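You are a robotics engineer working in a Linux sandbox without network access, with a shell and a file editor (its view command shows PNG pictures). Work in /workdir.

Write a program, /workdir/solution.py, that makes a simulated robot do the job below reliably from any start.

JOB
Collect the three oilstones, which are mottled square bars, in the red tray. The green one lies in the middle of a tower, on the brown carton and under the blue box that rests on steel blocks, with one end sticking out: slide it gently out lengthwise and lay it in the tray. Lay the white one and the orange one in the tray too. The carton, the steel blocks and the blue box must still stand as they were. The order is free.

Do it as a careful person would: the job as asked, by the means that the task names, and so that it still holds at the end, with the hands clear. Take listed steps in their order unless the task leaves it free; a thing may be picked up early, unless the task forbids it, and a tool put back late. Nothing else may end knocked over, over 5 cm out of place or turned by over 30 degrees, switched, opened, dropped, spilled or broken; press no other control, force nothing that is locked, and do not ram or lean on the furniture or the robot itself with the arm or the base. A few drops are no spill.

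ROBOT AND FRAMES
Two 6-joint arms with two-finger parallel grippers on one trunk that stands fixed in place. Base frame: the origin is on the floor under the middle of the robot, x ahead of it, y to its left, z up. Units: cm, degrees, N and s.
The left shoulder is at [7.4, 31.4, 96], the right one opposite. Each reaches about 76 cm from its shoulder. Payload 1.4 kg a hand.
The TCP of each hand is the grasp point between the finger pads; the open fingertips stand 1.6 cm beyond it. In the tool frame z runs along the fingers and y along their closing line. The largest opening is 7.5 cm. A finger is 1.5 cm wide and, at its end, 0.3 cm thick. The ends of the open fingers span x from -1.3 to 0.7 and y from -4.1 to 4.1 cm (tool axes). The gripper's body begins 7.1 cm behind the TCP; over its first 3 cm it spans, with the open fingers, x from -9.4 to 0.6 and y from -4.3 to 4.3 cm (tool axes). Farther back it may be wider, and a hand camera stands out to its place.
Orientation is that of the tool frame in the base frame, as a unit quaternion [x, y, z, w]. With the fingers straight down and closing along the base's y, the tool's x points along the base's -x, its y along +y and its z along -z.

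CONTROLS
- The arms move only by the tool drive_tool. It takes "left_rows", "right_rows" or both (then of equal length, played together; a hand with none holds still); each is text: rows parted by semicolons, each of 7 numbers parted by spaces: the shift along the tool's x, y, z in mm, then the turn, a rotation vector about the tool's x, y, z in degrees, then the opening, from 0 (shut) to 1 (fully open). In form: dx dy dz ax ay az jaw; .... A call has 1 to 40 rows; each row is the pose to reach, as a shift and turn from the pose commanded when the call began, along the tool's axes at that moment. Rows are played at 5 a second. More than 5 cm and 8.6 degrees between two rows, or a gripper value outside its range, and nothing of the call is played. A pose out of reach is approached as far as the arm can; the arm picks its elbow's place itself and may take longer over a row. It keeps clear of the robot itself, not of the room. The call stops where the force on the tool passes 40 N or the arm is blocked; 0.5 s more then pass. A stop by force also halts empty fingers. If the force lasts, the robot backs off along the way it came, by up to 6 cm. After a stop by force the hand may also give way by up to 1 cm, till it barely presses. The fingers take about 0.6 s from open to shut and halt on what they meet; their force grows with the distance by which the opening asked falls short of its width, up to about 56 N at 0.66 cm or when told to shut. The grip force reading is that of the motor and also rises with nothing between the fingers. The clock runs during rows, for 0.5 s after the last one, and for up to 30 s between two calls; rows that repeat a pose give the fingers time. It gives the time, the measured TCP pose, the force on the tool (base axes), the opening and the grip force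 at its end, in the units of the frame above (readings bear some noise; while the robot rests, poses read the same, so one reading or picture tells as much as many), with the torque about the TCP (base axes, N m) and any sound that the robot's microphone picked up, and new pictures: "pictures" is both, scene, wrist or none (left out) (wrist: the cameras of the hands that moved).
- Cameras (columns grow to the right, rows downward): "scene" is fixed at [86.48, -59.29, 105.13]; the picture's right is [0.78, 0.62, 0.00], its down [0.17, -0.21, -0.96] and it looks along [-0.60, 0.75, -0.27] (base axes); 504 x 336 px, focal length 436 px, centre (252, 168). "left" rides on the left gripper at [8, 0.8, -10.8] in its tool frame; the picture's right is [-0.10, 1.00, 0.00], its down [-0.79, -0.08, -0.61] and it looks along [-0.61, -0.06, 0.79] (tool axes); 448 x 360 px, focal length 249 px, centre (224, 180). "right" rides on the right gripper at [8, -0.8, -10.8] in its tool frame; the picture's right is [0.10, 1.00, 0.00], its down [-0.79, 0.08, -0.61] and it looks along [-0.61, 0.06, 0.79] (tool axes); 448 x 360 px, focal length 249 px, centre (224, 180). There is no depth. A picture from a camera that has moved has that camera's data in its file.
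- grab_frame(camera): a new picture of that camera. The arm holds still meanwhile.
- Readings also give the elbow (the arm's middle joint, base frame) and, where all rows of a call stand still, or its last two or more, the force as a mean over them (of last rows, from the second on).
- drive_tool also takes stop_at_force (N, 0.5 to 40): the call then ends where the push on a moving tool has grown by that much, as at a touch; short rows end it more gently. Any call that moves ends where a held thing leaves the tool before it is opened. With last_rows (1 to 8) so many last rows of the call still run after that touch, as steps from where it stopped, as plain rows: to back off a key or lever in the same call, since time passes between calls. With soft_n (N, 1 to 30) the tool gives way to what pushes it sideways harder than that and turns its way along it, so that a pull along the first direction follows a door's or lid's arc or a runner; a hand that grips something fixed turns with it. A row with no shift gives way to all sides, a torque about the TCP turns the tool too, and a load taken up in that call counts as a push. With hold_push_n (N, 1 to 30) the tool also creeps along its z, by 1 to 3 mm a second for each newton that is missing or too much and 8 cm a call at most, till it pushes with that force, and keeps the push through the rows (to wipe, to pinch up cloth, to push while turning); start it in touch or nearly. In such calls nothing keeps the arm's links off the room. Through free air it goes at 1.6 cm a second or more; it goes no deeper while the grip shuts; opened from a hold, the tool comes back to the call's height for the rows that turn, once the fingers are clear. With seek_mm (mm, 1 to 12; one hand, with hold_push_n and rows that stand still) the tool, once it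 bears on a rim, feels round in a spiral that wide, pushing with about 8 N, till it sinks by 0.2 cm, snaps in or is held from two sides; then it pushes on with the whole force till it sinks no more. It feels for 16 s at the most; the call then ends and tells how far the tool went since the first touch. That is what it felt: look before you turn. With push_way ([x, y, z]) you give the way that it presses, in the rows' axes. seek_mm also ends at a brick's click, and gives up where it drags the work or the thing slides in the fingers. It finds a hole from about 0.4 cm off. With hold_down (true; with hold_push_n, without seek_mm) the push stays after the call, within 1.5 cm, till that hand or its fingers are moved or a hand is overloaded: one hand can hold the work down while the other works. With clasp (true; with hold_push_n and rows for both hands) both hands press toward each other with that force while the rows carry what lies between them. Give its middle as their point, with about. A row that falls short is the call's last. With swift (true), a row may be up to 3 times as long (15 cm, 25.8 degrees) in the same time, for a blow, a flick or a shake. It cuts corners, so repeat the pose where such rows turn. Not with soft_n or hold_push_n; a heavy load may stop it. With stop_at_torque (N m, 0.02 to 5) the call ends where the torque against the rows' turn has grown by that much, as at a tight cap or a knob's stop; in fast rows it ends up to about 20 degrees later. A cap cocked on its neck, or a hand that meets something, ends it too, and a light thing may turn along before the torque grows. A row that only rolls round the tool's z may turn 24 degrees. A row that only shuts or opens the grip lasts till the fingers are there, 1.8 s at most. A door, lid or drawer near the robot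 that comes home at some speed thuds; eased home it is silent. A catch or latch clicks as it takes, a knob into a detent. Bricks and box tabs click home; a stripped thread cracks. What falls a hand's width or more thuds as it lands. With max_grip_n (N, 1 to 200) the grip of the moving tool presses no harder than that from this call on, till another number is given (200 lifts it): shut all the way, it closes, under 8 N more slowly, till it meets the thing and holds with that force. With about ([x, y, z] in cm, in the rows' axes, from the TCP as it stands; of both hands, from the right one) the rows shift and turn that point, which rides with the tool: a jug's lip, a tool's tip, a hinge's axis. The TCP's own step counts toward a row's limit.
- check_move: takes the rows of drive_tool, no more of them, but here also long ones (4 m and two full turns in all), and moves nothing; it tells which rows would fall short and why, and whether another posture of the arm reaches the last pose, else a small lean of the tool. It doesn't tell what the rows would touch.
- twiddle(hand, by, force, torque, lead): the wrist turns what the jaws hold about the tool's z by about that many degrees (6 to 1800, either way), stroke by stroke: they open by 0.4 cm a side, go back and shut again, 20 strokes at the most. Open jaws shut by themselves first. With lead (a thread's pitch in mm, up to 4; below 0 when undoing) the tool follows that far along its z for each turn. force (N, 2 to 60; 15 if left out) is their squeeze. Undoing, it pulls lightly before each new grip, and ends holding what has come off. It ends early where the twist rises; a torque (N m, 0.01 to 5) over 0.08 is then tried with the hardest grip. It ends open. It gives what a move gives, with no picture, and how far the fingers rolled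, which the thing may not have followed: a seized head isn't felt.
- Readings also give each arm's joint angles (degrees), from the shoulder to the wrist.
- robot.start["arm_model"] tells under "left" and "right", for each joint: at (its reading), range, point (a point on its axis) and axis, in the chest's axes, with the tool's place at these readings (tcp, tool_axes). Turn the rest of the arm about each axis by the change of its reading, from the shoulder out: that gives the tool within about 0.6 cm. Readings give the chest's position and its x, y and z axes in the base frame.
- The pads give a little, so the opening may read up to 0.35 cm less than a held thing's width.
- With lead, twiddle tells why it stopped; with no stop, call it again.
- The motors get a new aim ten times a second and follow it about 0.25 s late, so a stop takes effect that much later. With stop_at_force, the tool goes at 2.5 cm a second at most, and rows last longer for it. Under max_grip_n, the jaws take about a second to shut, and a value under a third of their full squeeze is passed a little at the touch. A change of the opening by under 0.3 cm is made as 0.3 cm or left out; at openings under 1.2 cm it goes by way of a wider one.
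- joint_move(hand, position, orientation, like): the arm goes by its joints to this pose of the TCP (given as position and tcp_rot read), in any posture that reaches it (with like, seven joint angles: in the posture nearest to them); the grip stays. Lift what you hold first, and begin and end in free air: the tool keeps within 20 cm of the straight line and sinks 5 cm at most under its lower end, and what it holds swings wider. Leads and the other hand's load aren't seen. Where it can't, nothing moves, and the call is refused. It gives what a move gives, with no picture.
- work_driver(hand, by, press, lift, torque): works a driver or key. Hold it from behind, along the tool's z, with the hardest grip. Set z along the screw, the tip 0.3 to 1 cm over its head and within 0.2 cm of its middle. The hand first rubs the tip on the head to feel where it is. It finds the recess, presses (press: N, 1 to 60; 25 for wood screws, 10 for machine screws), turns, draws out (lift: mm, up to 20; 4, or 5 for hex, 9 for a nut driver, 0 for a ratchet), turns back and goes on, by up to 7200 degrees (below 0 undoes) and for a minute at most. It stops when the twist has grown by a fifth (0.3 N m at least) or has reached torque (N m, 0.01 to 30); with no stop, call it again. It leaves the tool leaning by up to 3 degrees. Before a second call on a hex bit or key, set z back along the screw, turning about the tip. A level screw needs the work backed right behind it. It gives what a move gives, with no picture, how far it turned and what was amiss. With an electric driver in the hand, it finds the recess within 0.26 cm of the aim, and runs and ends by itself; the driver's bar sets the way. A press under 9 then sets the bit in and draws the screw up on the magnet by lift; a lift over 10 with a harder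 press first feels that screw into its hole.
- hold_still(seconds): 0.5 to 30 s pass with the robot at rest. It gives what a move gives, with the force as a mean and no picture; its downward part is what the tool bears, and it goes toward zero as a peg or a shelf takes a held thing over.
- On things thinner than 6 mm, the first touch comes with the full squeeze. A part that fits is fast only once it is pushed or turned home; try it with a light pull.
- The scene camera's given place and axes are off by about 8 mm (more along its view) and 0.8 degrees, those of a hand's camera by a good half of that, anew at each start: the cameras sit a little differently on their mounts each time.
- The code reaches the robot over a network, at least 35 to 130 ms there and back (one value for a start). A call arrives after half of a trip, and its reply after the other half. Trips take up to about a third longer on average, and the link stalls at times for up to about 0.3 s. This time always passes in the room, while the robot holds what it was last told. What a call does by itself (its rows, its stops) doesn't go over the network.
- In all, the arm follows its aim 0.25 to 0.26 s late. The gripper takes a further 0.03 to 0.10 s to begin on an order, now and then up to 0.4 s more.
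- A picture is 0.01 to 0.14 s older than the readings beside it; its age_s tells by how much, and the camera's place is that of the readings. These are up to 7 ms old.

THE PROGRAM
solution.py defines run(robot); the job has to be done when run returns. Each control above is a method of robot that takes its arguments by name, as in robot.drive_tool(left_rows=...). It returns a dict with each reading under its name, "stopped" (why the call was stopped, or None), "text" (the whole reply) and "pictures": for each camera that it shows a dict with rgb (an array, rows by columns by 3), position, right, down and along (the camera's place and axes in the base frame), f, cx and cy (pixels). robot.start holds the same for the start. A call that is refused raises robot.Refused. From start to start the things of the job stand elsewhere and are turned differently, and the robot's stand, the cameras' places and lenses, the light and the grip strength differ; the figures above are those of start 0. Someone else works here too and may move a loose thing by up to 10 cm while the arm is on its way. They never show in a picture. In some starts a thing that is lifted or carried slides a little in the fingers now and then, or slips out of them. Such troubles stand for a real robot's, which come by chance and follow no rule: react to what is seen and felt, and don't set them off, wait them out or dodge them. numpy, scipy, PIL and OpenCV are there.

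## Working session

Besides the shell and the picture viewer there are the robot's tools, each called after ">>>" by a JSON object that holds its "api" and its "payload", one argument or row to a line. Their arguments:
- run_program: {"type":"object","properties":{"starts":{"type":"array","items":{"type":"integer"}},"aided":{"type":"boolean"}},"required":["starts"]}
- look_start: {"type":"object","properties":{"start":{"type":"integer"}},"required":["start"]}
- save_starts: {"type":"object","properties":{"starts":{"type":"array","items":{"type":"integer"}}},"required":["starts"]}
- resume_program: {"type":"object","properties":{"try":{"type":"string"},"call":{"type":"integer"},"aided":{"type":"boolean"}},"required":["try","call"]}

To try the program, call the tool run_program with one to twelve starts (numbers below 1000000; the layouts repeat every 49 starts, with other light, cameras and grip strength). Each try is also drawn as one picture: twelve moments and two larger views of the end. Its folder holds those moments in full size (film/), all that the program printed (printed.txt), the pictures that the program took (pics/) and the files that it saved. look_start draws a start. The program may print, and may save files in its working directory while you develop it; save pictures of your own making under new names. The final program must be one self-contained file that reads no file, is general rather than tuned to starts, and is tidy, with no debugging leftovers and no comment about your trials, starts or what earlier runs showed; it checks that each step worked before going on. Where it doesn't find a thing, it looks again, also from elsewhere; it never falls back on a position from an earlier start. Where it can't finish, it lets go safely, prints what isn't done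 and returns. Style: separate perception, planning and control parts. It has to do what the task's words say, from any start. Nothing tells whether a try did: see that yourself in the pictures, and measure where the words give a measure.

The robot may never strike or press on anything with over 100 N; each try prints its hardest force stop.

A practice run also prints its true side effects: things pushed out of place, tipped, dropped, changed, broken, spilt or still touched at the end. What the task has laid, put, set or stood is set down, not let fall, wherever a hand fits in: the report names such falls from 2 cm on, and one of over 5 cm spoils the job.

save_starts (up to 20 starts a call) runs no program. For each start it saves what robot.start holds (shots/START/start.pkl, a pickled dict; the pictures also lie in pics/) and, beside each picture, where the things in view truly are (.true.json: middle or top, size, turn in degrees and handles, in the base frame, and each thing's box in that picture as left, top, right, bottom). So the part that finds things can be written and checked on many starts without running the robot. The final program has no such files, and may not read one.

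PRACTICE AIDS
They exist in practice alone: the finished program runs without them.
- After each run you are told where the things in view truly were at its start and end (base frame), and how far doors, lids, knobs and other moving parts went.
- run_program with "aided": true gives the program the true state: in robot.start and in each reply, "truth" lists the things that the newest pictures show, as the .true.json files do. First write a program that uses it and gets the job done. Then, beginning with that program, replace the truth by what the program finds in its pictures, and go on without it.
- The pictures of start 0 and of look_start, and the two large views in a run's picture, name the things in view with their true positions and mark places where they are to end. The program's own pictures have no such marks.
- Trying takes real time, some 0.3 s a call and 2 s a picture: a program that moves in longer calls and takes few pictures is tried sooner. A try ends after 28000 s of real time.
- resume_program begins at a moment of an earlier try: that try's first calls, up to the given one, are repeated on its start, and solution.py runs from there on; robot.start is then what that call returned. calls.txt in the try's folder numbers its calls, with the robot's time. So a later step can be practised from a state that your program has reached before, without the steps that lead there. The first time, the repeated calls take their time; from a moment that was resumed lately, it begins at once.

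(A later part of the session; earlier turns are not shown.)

>>> {"api": "run_program", "payload": {
  "starts": [0,4,5,6,12,22,26,44],
  "aided": true
}}

```text
start 0: the program ran to its end; ended at 250 s after 142 calls; force stops 0; side effects: none; picture: runs/012_start0/film.png
truly, at the start (base frame, cm): oilstone middle [57.5, 39.9, 82.2], turned -90.0 degrees; reject tray top [48.9, 6.1, 71.5], turned 156.0 degrees; oilstone middle [53.6, 23.8, 72.2], turned 7.0 degrees; oilstone middle [50.0, -18.7, 72.2], turned -103.0 degrees; spares box middle [52.5, 46.0, 88.0], turned -90.0 degrees; steel block blank middle [52.5, 46.0, 84.0], turned -90.0 degrees; steel block blank middle [52.5, 46.0, 82.0], turned -90.0 degrees; reject tray middle [48.9, 6.1, 72.2], turned 156.0 degrees; carton middle [57.0, 44.0, 76.0], turned -85.0 degrees; steel block blank middle [61.5, 46.0, 84.0], turned -90.0 degrees; steel block blank middle [61.5, 46.0, 82.0], turned -90.0 degrees
truly, at the end (base frame, cm): oilstone middle [49.7, 10.0, 72.7], turned -24.0 degrees; reject tray top [48.9, 6.1, 71.5], turned 156.0 degrees; oilstone middle [48.6, 6.2, 72.7], turned -24.0 degrees; oilstone middle [46.6, 2.9, 72.7], turned -24.0 degrees; spares box middle [52.4, 46.1, 88.0], turned -90.0 degrees; steel block blank middle [52.4, 46.1, 84.0], turned -90.0 degrees; steel block blank middle [52.4, 46.0, 82.0], turned -90.0 degrees; carton middle [57.0, 44.0, 76.0], turned -85.0 degrees; steel block blank middle [61.4, 46.1, 84.0], turned -90.0 degrees; steel block blank middle [61.5, 46.0, 82.0], turned -90.0 degrees
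[19] the white stone is not where it was
[142] Done: the three stones lie in the tray.

start 4: the program ran to its end; ended at 251 s after 177 calls; force stops 0; side effects: none; picture: runs/012_start4/film.png
truly, at the start (base frame, cm): oilstone middle [57.5, 25.2, 82.2], turned -90.0 degrees; reject tray top [56.1, -6.2, 71.5], turned -91.0 degrees; oilstone middle [48.2, 13.1, 72.2], turned 99.0 degrees; oilstone middle [55.9, -36.7, 72.2], turned 42.0 degrees; spares box middle [52.5, 31.3, 88.0], turned -90.0 degrees; steel block blank middle [52.5, 31.3, 84.0], turned -90.0 degrees; steel block blank middle [52.5, 31.3, 82.0], turned -90.0 degrees; reject tray middle [56.1, -6.2, 72.2], turned -91.0 degrees; steel block blank middle [61.5, 31.3, 84.0], turned -90.0 degrees; steel block blank middle [61.5, 31.3, 82.0], turned -90.0 degrees; carton middle [57.0, 29.3, 76.0], turned -85.0 degrees
truly, at the end (base frame, cm): oilstone middle [56.0, -7.1, 72.7], turned 179.0 degrees; reject tray top [56.1, -6.2, 71.5], turned -91.0 degrees; oilstone middle [56.4, -12.2, 72.7], turned -1.0 degrees; oilstone middle [56.0, -1.3, 72.7], turned -1.0 degrees; spares box middle [52.5, 31.3, 88.0], turned -90.0 degrees; steel block blank middle [52.5, 31.3, 84.0], turned -90.0 degrees; steel block blank middle [52.5, 31.3, 82.0], turned -90.0 degrees; steel block blank middle [61.5, 31.3, 84.0], turned -90.0 degrees; carton middle [57.0, 29.3, 76.0], turned -85.0 degrees
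[43] the place for the white stone has changed
[72] the right hand was stopped: stopped in row 6 (right hand): the held thing left the tool; t
[177] Done: the three stones lie in the tray.

start 5: the program ran to its end; ended at 239 s after 144 calls; force stops 0; side effects: none; picture: runs/012_start5/film.png
truly, at the start (base frame, cm): oilstone middle [52.5, 22.7, 82.2], turned -90.0 degrees; reject tray top [57.4, -7.0, 71.5], turned 30.0 degrees; oilstone middle [55.8, 11.2, 72.2], turned -177.0 degrees; oilstone middle [46.6, -27.9, 72.2], turned -120.0 degrees; spares box middle [47.5, 28.8, 88.0], turned -90.0 degrees; steel block blank middle [47.5, 28.8, 82.0], turned -90.0 degrees; steel block blank middle [56.5, 28.8, 84.0], turned -90.0 degrees; steel block blank middle [56.5, 28.8, 82.0], turned -90.0 degrees; carton middle [52.0, 26.8, 76.0], turned -85.0 degrees; reject tray middle [57.4, -7.0, 72.2], turned 30.0 degrees
truly, at the end (base frame, cm): oilstone middle [58.0, -11.6, 72.7], turned 30.0 degrees; reject tray top [57.4, -7.0, 71.5], turned 30.0 degrees; oilstone middle [57.6, -7.1, 72.7], turned -150.0 degrees; oilstone middle [55.5, -3.7, 72.7], turned -149.0 degrees; spares box middle [47.5, 28.8, 88.0], turned -90.0 degrees; steel block blank middle [47.5, 28.8, 82.0], turned -90.0 degrees; steel block blank middle [56.5, 28.8, 84.0], turned -90.0 degrees; steel block blank middle [56.5, 28.8, 82.0], turned -90.0 degrees; carton middle [52.0, 26.8, 76.0], turned -85.0 degrees
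[19] the white stone is not where it was
[144] Done: the three stones lie in the tray.

start 6: the program ran to its end; ended at 292 s after 169 calls; force stops 0; side effects: none; picture: runs/012_start6/film.png
truly, at the start (base frame, cm): oilstone middle [57.5, 34.7, 82.2], turned -90.0 degrees; reject tray top [51.9, -0.3, 71.5], turned -4.0 degrees; oilstone middle [48.6, 24.2, 72.2], turned 166.0 degrees; oilstone middle [58.3, -12.3, 72.2], turned -7.0 degrees; spares box middle [52.5, 40.8, 88.0], turned -90.0 degrees; reject tray middle [51.9, -0.3, 72.2], turned -4.0 degrees; steel block blank middle [52.5, 40.8, 84.0], turned -90.0 degrees; steel block blank middle [52.5, 40.8, 82.0], turned -90.0 degrees; steel block blank middle [61.5, 40.8, 84.0], turned -90.0 degrees; carton middle [57.0, 38.8, 76.0], turned -85.0 degrees; steel block blank middle [61.5, 40.8, 82.0], turned -90.0 degrees
truly, at the end (base frame, cm): oilstone middle [49.7, -4.1, 72.7], turned 176.0 degrees; reject tray top [51.9, -0.3, 71.5], turned -4.0 degrees; oilstone middle [50.4, -0.5, 72.7], turned 175.0 degrees; oilstone middle [51.0, 3.9, 72.7], turned -4.0 degrees; spares box middle [52.5, 40.8, 88.0], turned -90.0 degrees; steel block blank middle [52.5, 40.8, 84.0], turned -90.0 degrees; steel block blank middle [52.5, 40.8, 82.0], turned -90.0 degrees; steel block blank middle [61.5, 40.8, 84.0], turned -90.0 degrees; carton middle [57.0, 38.8, 76.0], turned -85.0 degrees; steel block blank middle [61.5, 40.8, 82.0], turned -90.0 degrees
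[31] the left hand was stopped: stopped in row 7 (left hand): the held thing left the tool; the
[169] Done: the three stones lie in the tray.

start 12: the program ran to its end; ended at 190 s after 112 calls; force stops 0; side effects: none; picture: runs/012_start12/film.png
truly, at the start (base frame, cm): oilstone middle [57.5, 12.8, 82.2], turned -90.0 degrees; reject tray top [49.7, -21.1, 71.5], turned -72.0 degrees; oilstone middle [54.0, -3.2, 72.2], turned -21.0 degrees; oilstone middle [53.3, -39.1, 72.2], turned 147.0 degrees; spares box middle [52.5, 18.9, 88.0], turned -90.0 degrees; reject tray middle [49.7, -21.1, 72.2], turned -72.0 degrees; steel block blank middle [52.5, 18.9, 82.0], turned -90.0 degrees; steel block blank middle [61.5, 18.9, 84.0], turned -90.0 degrees; steel block blank middle [61.5, 18.9, 82.0], turned -90.0 degrees; carton middle [57.0, 16.9, 76.0], turned -85.0 degrees
truly, at the end (base frame, cm): oilstone middle [46.3, -24.5, 72.7], turned -72.0 degrees; reject tray top [49.7, -21.1, 71.5], turned -72.0 degrees; oilstone middle [49.0, -20.9, 72.7], turned -72.0 degrees; oilstone middle [53.1, -20.0, 72.7], turned 108.0 degrees; spares box middle [52.5, 18.9, 88.0], turned -90.0 degrees; steel block blank middle [52.5, 18.9, 82.0], turned -90.0 degrees; reject tray middle [49.7, -21.1, 72.2], turned -72.0 degrees
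[112] Done: the three stones lie in the tray.

start 22: the program ran to its end; ended at 302 s after 171 calls; force stops 0; side effects: none; picture: runs/012_start22/film.png
truly, at the start (base frame, cm): oilstone middle [71.8, 20.9, 82.2], turned -90.0 degrees; reject tray top [71.7, -1.2, 71.5], turned -89.0 degrees; oilstone middle [55.4, 11.5, 72.2], turned 136.0 degrees; oilstone middle [57.7, -36.2, 72.2], turned 114.0 degrees; spares box middle [66.8, 27.0, 88.0], turned -90.0 degrees
truly, at the end (base frame, cm): oilstone middle [72.8, -6.0, 72.7], turned -164.0 degrees; reject tray top [71.7, -1.2, 71.5], turned -89.0 degrees; oilstone middle [71.7, 4.5, 72.7], turned -179.0 degrees; oilstone middle [71.6, -0.9, 72.7], turned -164.0 degrees; spares box middle [66.8, 27.0, 88.0], turned -90.0 degrees
[130] the right hand was stopped: stopped in row 6 (right hand): the held thing left the tool; t
[171] Done: the three stones lie in the tray.

start 26: the program ran to its end; ended at 687 s after 489 calls; force stops 0; side effects: none; picture: runs/012_start26/film.png
truly, at the start (base frame, cm): oilstone middle [76.6, 25.9, 82.2], turned -90.0 degrees; reject tray top [70.0, -8.5, 71.5], turned -10.0 degrees; oilstone middle [77.2, 14.2, 72.2], turned -161.0 degrees; oilstone middle [64.2, -34.0, 72.2], turned -86.0 degrees; spares box middle [71.6, 32.0, 88.0], turned -90.0 degrees
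truly, at the end (base frame, cm): oilstone middle [66.6, 14.8, 72.2], turned 172.0 degrees; reject tray top [70.0, -8.5, 71.5], turned -10.0 degrees; oilstone middle [68.5, -4.5, 72.7], turned 169.0 degrees; oilstone middle [69.3, -9.2, 72.7], turned 171.0 degrees; spares box middle [71.6, 32.0, 88.0], turned -90.0 degrees
[18] the white stone is not to be seen
[24] the white stone is not where it was
[75] the left hand was stopped: stopped in row 2 (left hand): the held thing left the tool; the
[79] the orange stone is not where it was
[114] the green stone offers no grasp
[489] Not done: these stones are not in the tray: green

start 44: the program ran to its end; ended at 276 s after 164 calls; force stops 0; side effects: none; picture: runs/012_start44/film.png
truly, at the start (base frame, cm): oilstone middle [65.9, 30.9, 82.2], turned -90.0 degrees; reject tray top [59.3, -3.3, 71.5], turned 95.0 degrees; oilstone middle [69.1, 16.8, 72.2], turned 78.0 degrees; oilstone middle [52.5, -25.9, 72.2], turned -79.0 degrees; spares box middle [60.9, 37.0, 88.0], turned -90.0 degrees; reject tray middle [59.3, -3.3, 72.2], turned 95.0 degrees; steel block blank middle [60.9, 37.0, 82.0], turned -90.0 degrees; carton middle [65.4, 35.0, 76.0], turned -85.0 degrees; steel block blank middle [69.9, 37.0, 84.0], turned -90.0 degrees; steel block blank middle [69.9, 37.0, 82.0], turned -90.0 degrees
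truly, at the end (base frame, cm): oilstone middle [59.5, -3.3, 72.7], turned -175.0 degrees; reject tray top [59.3, -3.3, 71.5], turned 95.0 degrees; oilstone middle [58.9, 2.3, 72.7], turned 5.0 degrees; oilstone middle [59.5, -9.3, 72.7], turned 6.0 degrees; spares box middle [60.9, 37.0, 88.0], turned -90.0 degrees; steel block blank middle [60.9, 37.0, 82.0], turned -90.0 degrees
[32] the left hand was stopped: stopped in row 2 (left hand): the held thing left the tool; the
[36] the white stone is not where it was
[68] the orange stone is not where it was
[164] Done: the three stones lie in the tray.
```

```bash
cd /workdir
dev/n 012_start26 0 135 200 | grep -v settle; dev/n 012_start4 34 60 200
```

```text
1: LOOK#0 s 1s b d37.9/1.0; t d18.6/7.5 | c+ 0.36/0.25/1.0/0 t+ 0.75/0.56/1.0/0
5: LOOK#1 l 3s t d1.9/1.7; w d40.8/82.3; o d23.4/22.1 | t 0.88/0.71/0.8/2 w+ 0.82/0.68/0.8/0 o+ 0.66/0.57/1.0/0
7: LOOK#2 l 1s o d1.1/1.0 | !c 0.25/0.29/0.9/6 o 0.81/0.65/0.4/5
9: LOOK#3 l 1s t d1.4/1.5; o d1.3/1.6 | !c 0.24/0.00/0.3/2 t 0.84/0.78/1.0/6 o 0.85/0.79/1.0/4
12: LOOK#4 r 1s b d5.2/6.3; t d1.0/3.9; o d2.1/3.9 | c 0.60/0.00/0.3/5 t 0.83/0.80/0.7/10 o 0.81/0.81/1.0/3
14: LOOK#5 r 0s t d0.6/0.5 | t 0.76/0.79/1.0/5
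16: LOOK#6 r 1s t d0.5/0.5; w d1.0/0.6 | t 0.68/0.78/0.5/2 w 0.73/0.66/1.0/2
16: PICK white R s5 t49 g30 cost 13.6
18: LOOK#7 r 1s t d0.9/0.7 | t 0.64/0.00/0.3/14 !w+ 0.40/0.53/1.0/2
18: SETBACK the white stone is not to be seen
20: LOOK#8 r 1s t d1.0/1.0; w d10.5/11.7 | t 0.65/0.69/0.9/7 w+ 0.73/0.75/1.0/6
20: PICK white R s4 t44 r11 g30 cost 15.0
22: LOOK#9 r 2s t d0.6/1.1; w d1.5/7.2 | t 0.81/0.64/0.5/8 w 0.75/0.38/0.9/20
24: LOOK#10 r 1s t d0.4/0.2; w d0.4/1.4 | t 0.70/0.64/0.4/10 w 0.81/0.27/0.9/5
24: SETBACK the white stone is not where it was
25: PICK white R s3 t49 g-16 cost 12.7
28: LOOK#11 r 1s b d2.1/1.6; t d0.6/1.5; w d1.3/0.9; o d1.1/1.6 | c 0.56/0.46/0.9/14 t 0.49/0.51/0.8/3 w+ 0.85/0.43/1.0/1 o 0.53/0.00/1.0/0
31: LOOK#12 r 2s b d0.4/0.1; w d0.2/0.5; o d0.3/0.3 | c 0.47/0.37/0.8/2 !t 0.44/0.43/0.7/1 w 0.86/0.26/1.0/2 o 0.45/0.00/0.8/0
35: LOOK#13 r 1s b d0.4/0.4; t d0.2/0.4; w d0.2/0.2; o d0.3/0.4 | c 0.55/0.31/0.6/2 t 0.53/0.42/0.7/2 w 0.83/0.15/1.0/2 o 0.76/0.00/0.6/0
42: SHUT 2.48
44: LOOK#14 r 1s b d0.3/0.4; t d0.4/0.4; w* d0.6/1.5; o d0.4/0.4 | c 0.57/0.28/0.7/1 t 0.67/0.46/0.7/8 w 0.87/0.10/0.3/2 o 0.87/0.00/0.4/0
44: PLACES white (True, ([ -1. , -1. , 0.55, 0. , 0. , 180. ])) cost 4.7
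49: LOOK#15 r 0s t d0.5/0.7; w* d0.2/0.8 | t 0.73/0.66/0.6/10 w 0.96/-0.02/0.3/1
54: LOOK#16 r 0s t d0.3/0.4; w* d0.1/0.5 | t 0.79/0.69/0.7/7 w 0.46/0.11/0.3/0
58: LOOK#17 r 1s t d0.1/0.2; w d0.4/0.3 | t 0.77/0.78/0.7/1 w 0.90/0.57/1.0/1
58: PICK orange L s5 t49 r20 o6 cost 19.0
63: LOOK#18 l 2s b d0.9/0.8; t d0.8/0.9; o d0.8/0.8 | c 0.69/0.27/0.4/9 t 0.81/0.00/0.2/4 o 0.85/0.52/1.0/1
65: LOOK#19 l 1s b d0.4/0.3; o d0.4/0.3 | c 0.71/0.21/0.3/8 o 0.80/0.50/1.0/2
69: LOOK#20 l 0s o d0.3/0.1 | o 0.90/0.36/1.0/6
75: SETBACK the left hand was stopped: stopped in row 2 (left hand): the held thing left the tool; the commanded pose is now the measured one
76: PICK orange L s5 t49 r20 o6 cost 17.4
79: LOOK#21 l 1s b d0.2/0.5; t d0.5/0.5; o d2.9/1.6 | c 0.59/0.28/0.5/3 t 0.75/0.00/0.2/2 o+ 0.90/0.60/1.0/0
79: SETBACK the orange stone is not where it was
79: PICK orange L s5 t49 g-16 cost 12.7
82: LOOK#22 l 1s b d0.2/0.1; t d0.2/0.1; o d0.1/0.2 | c 0.57/0.24/0.4/1 t 0.85/0.46/0.4/0 o 0.84/0.52/1.0/0
85: LOOK#23 l 1s b d0.3/0.2; t d0.3/0.2; o d0.3/0.2 | c 0.56/0.19/0.3/4 t 0.78/0.00/0.3/0 o 0.82/0.43/1.0/2
91: LOOK#24 l 1s b d0.2/0.4; t d0.1/0.4; o d0.1/0.4 | c 0.63/0.00/0.2/0 t 0.68/0.00/0.2/1 o 0.80/0.38/1.0/2
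98: SHUT 2.45
100: LOOK#25 l 1s b d0.3/0.2; t d0.2/0.2; o* d0.1/0.1 | c 0.63/0.34/0.6/6 t 0.87/0.00/0.2/1 o 0.88/0.15/0.4/0
100: PLACES orange (True, ([ -2. , 4. , 0.55, 0. , 0. , 180. ])) cost 4.7
103: LOOK#26 l 1s t d0.2/0.3; w d0.3/0.3; o* d0.3/2.7 | t 0.73/0.64/0.7/2 w 0.82/0.41/1.0/4 o 0.92/0.00/0.3/1
107: LOOK#27 l 1s t d0.2/1.0; o* d0.0/0.1 | t 0.72/0.72/0.6/17 !w 0.28/-0.04/0.5/0 o 0.55/0.24/0.4/0
111: LOOK#28 l 1s t d0.2/0.4; w d0.2/0.5; o d0.3/1.5 | t 0.71/0.58/0.7/3 w 0.75/0.26/1.0/2 o 0.70/0.45/1.0/2
111: PICK green None cost inf
114: LOOK#29 l 0s b d0.6/0.4 | c 0.68/0.36/0.9/9
114: SETBACK the green stone offers no grasp
114: PICK green None cost inf
116: LOOK#30 l 0s b d0.5/0.3 | c 0.58/0.39/0.8/8
116: SETBACK the green stone offers no grasp
116: PICK green None cost inf
118: LOOK#31 l 0s b d0.2/0.2 | c 0.70/0.36/1.0/1
118: SETBACK the green stone offers no grasp
118: PICK green None cost inf
120: LOOK#32 l 0s b d0.3/0.3 | c 0.63/0.33/0.9/3
120: SETBACK the green stone offers no grasp
120: PICK green None cost inf
122: LOOK#33 l 0s b d0.2/0.3 | c 0.65/0.28/0.9/1
122: SETBACK the green stone offers no grasp
122: PICK green None cost inf
124: LOOK#34 l 0s b d0.3/0.3 | c 0.62/0.28/0.9/1
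124: SETBACK the green stone offers no grasp
124: PICK green None cost inf
126: LOOK#35 l 0s b d0.3/0.2 | c 0.64/0.28/1.0/3
126: SETBACK the green stone offers no grasp
126: PICK green None cost inf
128: LOOK#36 l 0s b d0.1/0.2 | c 0.70/0.33/0.9/1
128: SETBACK the green stone offers no grasp
128: PICK green None cost inf
130: LOOK#37 l 0s b d0.4/0.1 | c 0.60/0.33/0.9/5
130: SETBACK the green stone offers no grasp
130: PICK green None cost inf
132: LOOK#38 l 1s b d0.4/0.5; t d0.6/0.5; w d0.6/0.5; o d0.6/0.5 | c 0.40/0.29/0.6/4 t 0.89/0.60/0.6/1 w 0.66/0.42/0.6/1 o 0.88/0.24/0.7/0
132: SETBACK the green stone offers no grasp
132: PICK green None cost inf
134: LOOK#39 l 0s b d0.3/0.2 | c 0.59/0.39/0.8/4
134: SETBACK the green stone offers no grasp
134: PICK green None cost inf
34: settle [-0.08 0.11 0.1 -0.09 0.31 -0.21]
35: LOOK#10 r 1s b d0.3/0.4; w* d0.2/0.9 | c 0.72/0.27/1.0/8 w 0.85/0.51/0.3/1
35: PLACES white (True, ([ -6. , 0. , 0.55, -0. , 0. , -90. ])) cost 4.3
38: settle [-0.01 -0.02 -0.08 -0.45 0.27 -0.02]
39: LOOK#11 r 0s t d0.5/0.5; w* d0.3/4.9 | t 0.54/0.59/0.6/6 w 0.89/0.22/0.3/4
41: settle [-0.18 0.05 0.09 -0.02 -0.02 0.07]
42: settle [-0.26 -0.04 0.07 -0.32 -0.06 -0.16]
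43: LOOK#12 r 0s t d0.5/0.5; w* d0.6/4.7 | t 0.68/0.54/0.5/11 w 0.58/0.29/0.4/16
43: SETBACK the place for the white stone has changed
44: settle [ 0.26 0.09 0.05 0.24 -0.22 -0.08]
45: LOOK#13 r 0s t d0.3/0.2; w* d0.0/0.0 | t 0.77/0.67/0.6/5 w 0.63/0.38/0.4/0
45: PLACES white (True, ([ 6. , 0. , 0.55, -0. , -0. , -90. ])) cost 4.5
47: settle [ 0.04 -0.1 0.04 -0.2 0.1 -0.34]
48: LOOK#14 r 0s t d0.3/0.3; w* d0.2/2.8 | t 0.64/0.67/0.6/5 w 0.57/0.35/0.4/1
49: settle [-0.03 -0.08 -0.05 -0.49 0.29 0.23]
50: settle [-0.17 0. 0.01 -0.18 0.21 -0.03]
51: LOOK#15 r 0s t d0.1/0.2; w* d0.5/5.2 | t 0.71/0.50/0.6/1 w 0.84/0.24/0.3/7
54: settle [-0.2 -0.08 -0.29 -0.19 0.52 0.07]
55: LOOK#16 r 1s t d0.1/0.1; w d0.3/0.2 | t 0.61/0.65/0.8/1 w 0.84/0.38/1.0/0
55: PICK orange R s2 t33 cost 7.2
57: settle [ 0.03 0.18 -0.21 -0.26 0.76 0.19]
58: LOOK#17 r 1s b d0.7/0.4; t d0.5/0.4; w d0.5/0.4; o d0.4/0.5 | c 0.67/0.29/1.0/2 t 0.46/0.75/0.6/0 w 0.47/0.20/0.6/0 o 0.76/0.77/1.0/3
60: settle [ 0.06 0.04 -0.24 0.06 -0.01 -0.08]
```

View /workdir/runs/012_start26/film.png

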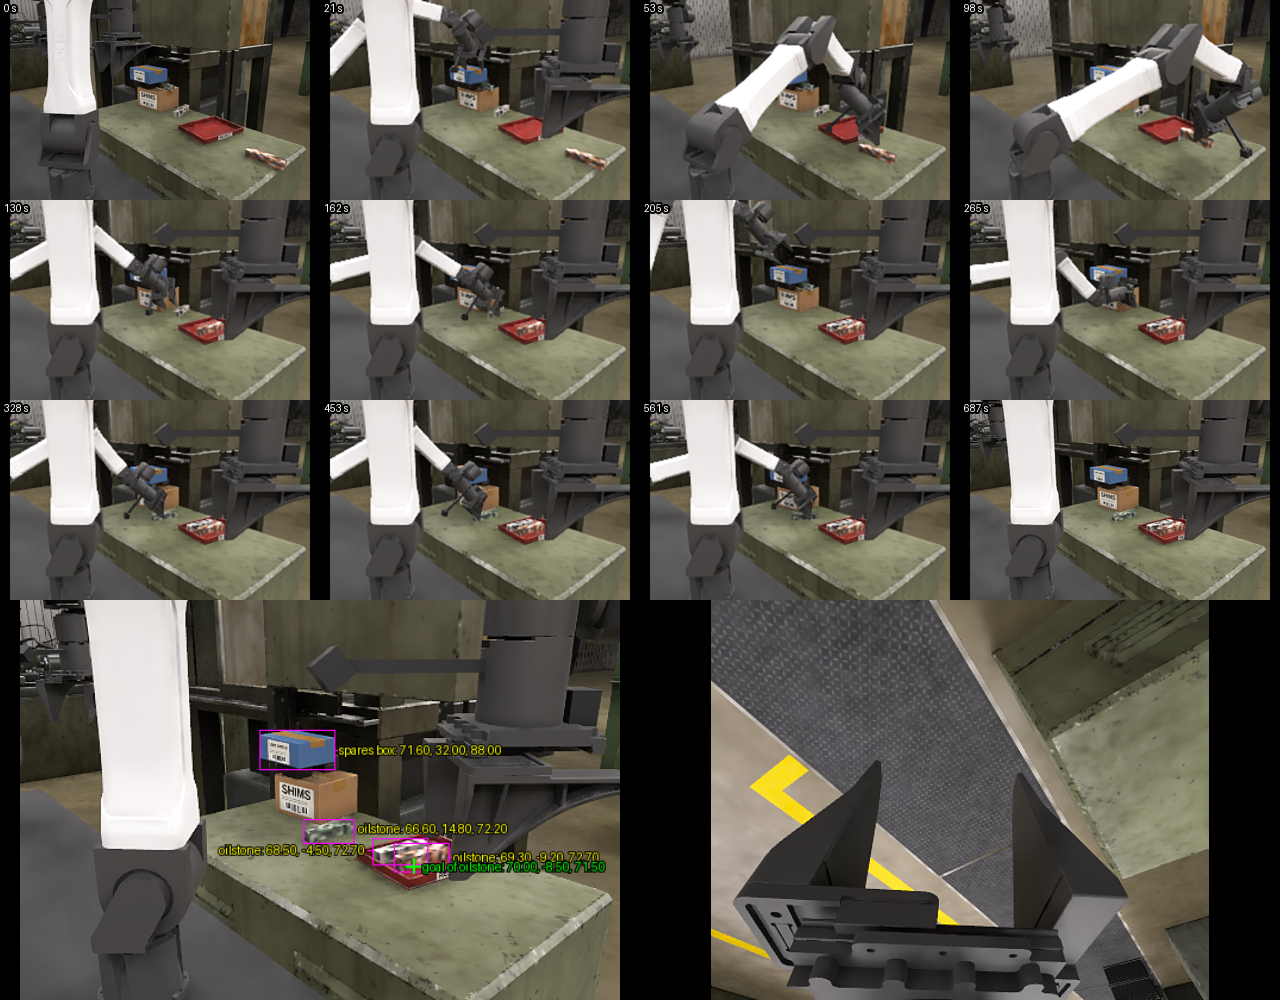

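```bash
cd /workdir; dev/n 012_start26 135 489 170 | grep -v settle | grep -E "PICK|PLACES|SETBACK|SHUT" | awk '!/None|no grasp/' | head -50; export OMP_NUM_THREADS=1 OPENBLAS_NUM_THREADS=1; python3 dev/look.py 012_start26 0 2 7 9 011_start6 22 012_start4 11 12 15 | cut -c1-200
```

```text
138: PICK green L s-5 t-0 r-90 cost 61.0
153: SHUT 2.45
162: PLACES green (False, ([ 67.8 , 12.77, 72.6 , -23.43, -10.73, 48.42])) cost 40.3
174: PICK green L s3 t49 r11 g-16 cost 48.7
186: SHUT 2.45
188: PLACES green (False, ([ 67.13, 15.23, 72.2 , 0. , 0. , 163.89])) cost 36.2
198: PICK green L s3 t49 cost 41.4
212: SHUT 2.45
214: PLACES green (False, ([ 67.85, 15.6 , 72.21, -0. , -0. , -179.12])) cost 36.2
223: PICK green L s5 t49 cost 42.5
239: SHUT 2.45
241: PLACES green (False, ([ 67.48, 15.53, 72.22, 0. , 0. , 169.73])) cost 36.1
251: PICK green L s-2 t44 o6 cost 47.0
264: SHUT 2.45
266: PLACES green (False, ([ 67.47, 16.13, 72.23, 0. , 0. , 149.8 ])) cost 37.3
276: PICK green L s5 t39 o6 cost 46.2
291: SHUT 2.45
293: PLACES green (False, ([ 67.37, 14.79, 72.25, 0. , 0. , 170.35])) cost 36.2
302: PICK green L s3 t49 cost 50.5
314: SHUT 2.45
316: PLACES green (False, ([ 67.1 , 12.91, 72.26, 0. , 0. , 172.84])) cost 36.2
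325: PICK green L s5 t44 cost 41.6
337: SHUT 2.45
339: PLACES green (False, ([ 67.54, 13.78, 72.27, 0. , 0. , 163.42])) cost 36.2
351: PICK green L s3 t49 cost 42.4
368: SHUT 2.45
370: PLACES green (False, ([ 67.11, 14.56, 72.28, 0. , 0. , 147.98])) cost 36.2
380: PICK green L s0 t39 cost 43.0
398: SHUT 2.45
400: PLACES green (False, ([ 67.33, 17.31, 72.28, 0. , 0. , 166.48])) cost 37.0
412: PICK green L s2 t39 o6 cost 43.0
425: SHUT 2.45
427: PLACES green (False, ([ 68.4 , 14.13, 72.29, 0. , 0. , 151.99])) cost 36.9
436: PICK green L s0 t44 cost 48.2
453: SHUT 2.45
455: PLACES green (False, ([ 67.37, 17.52, 72.29, 0. , 0. , 161.42])) cost 36.7
464: PICK green L s4 t33 o6 cost 44.8
476: SHUT 2.45
478: PLACES green (False, ([ 67.54, 15.55, 72.3 , 0. , 0. , 173.23])) cost 36.6
0 b d37.9/1.0 e(5.3 1.2 0.0 -1); t d18.6/7.5 e(2.7 -0.1 0.0 3); g d37.7/1.0 e(5.2 1.1 0.0 -1) | c+ 0.36/0.25/1.0/0 t+ 0.75/0.56/1.0/0
2 o d1.1/1.0 e(1.7 -0.2 0.1 2) | !c 0.25/0.29/0.9/6 o 0.81/0.65/0.4/5
7 t d0.9/0.7 e(1.2 -0.3 -0.0 1) | t 0.64/0.00/0.3/14 !w+ 0.40/0.53/1.0/2
9 t d0.6/1.1 e(1.1 -0.2 0.1 1); w d1.5/7.2 e(1.1 -0.5 0.4 -0) | t 0.81/0.64/0.5/8 w 0.75/0.38/0.9/20
22  | !c 0.38/0.01/0.2/4
11 t d0.5/0.5 e(1.5 -0.3 -0.1 -0); w* d0.3/4.9 e(2.1 -0.3 0.2 -0) | t 0.54/0.59/0.6/6 w 0.89/0.22/0.3/4
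12 t d0.5/0.5 e(1.7 -0.3 -0.1 -0); w* d0.6/4.7 e(1.3 -0.2 -0.5 -1) | t 0.68/0.54/0.5/11 w 0.58/0.29/0.4/16
15 t d0.1/0.2 e(1.7 -0.4 -0.2 -0); w* d0.5/5.2 e(1.4 -0.5 -0.0 -0) | t 0.71/0.50/0.6/1 w 0.84/0.24/0.3/7
```

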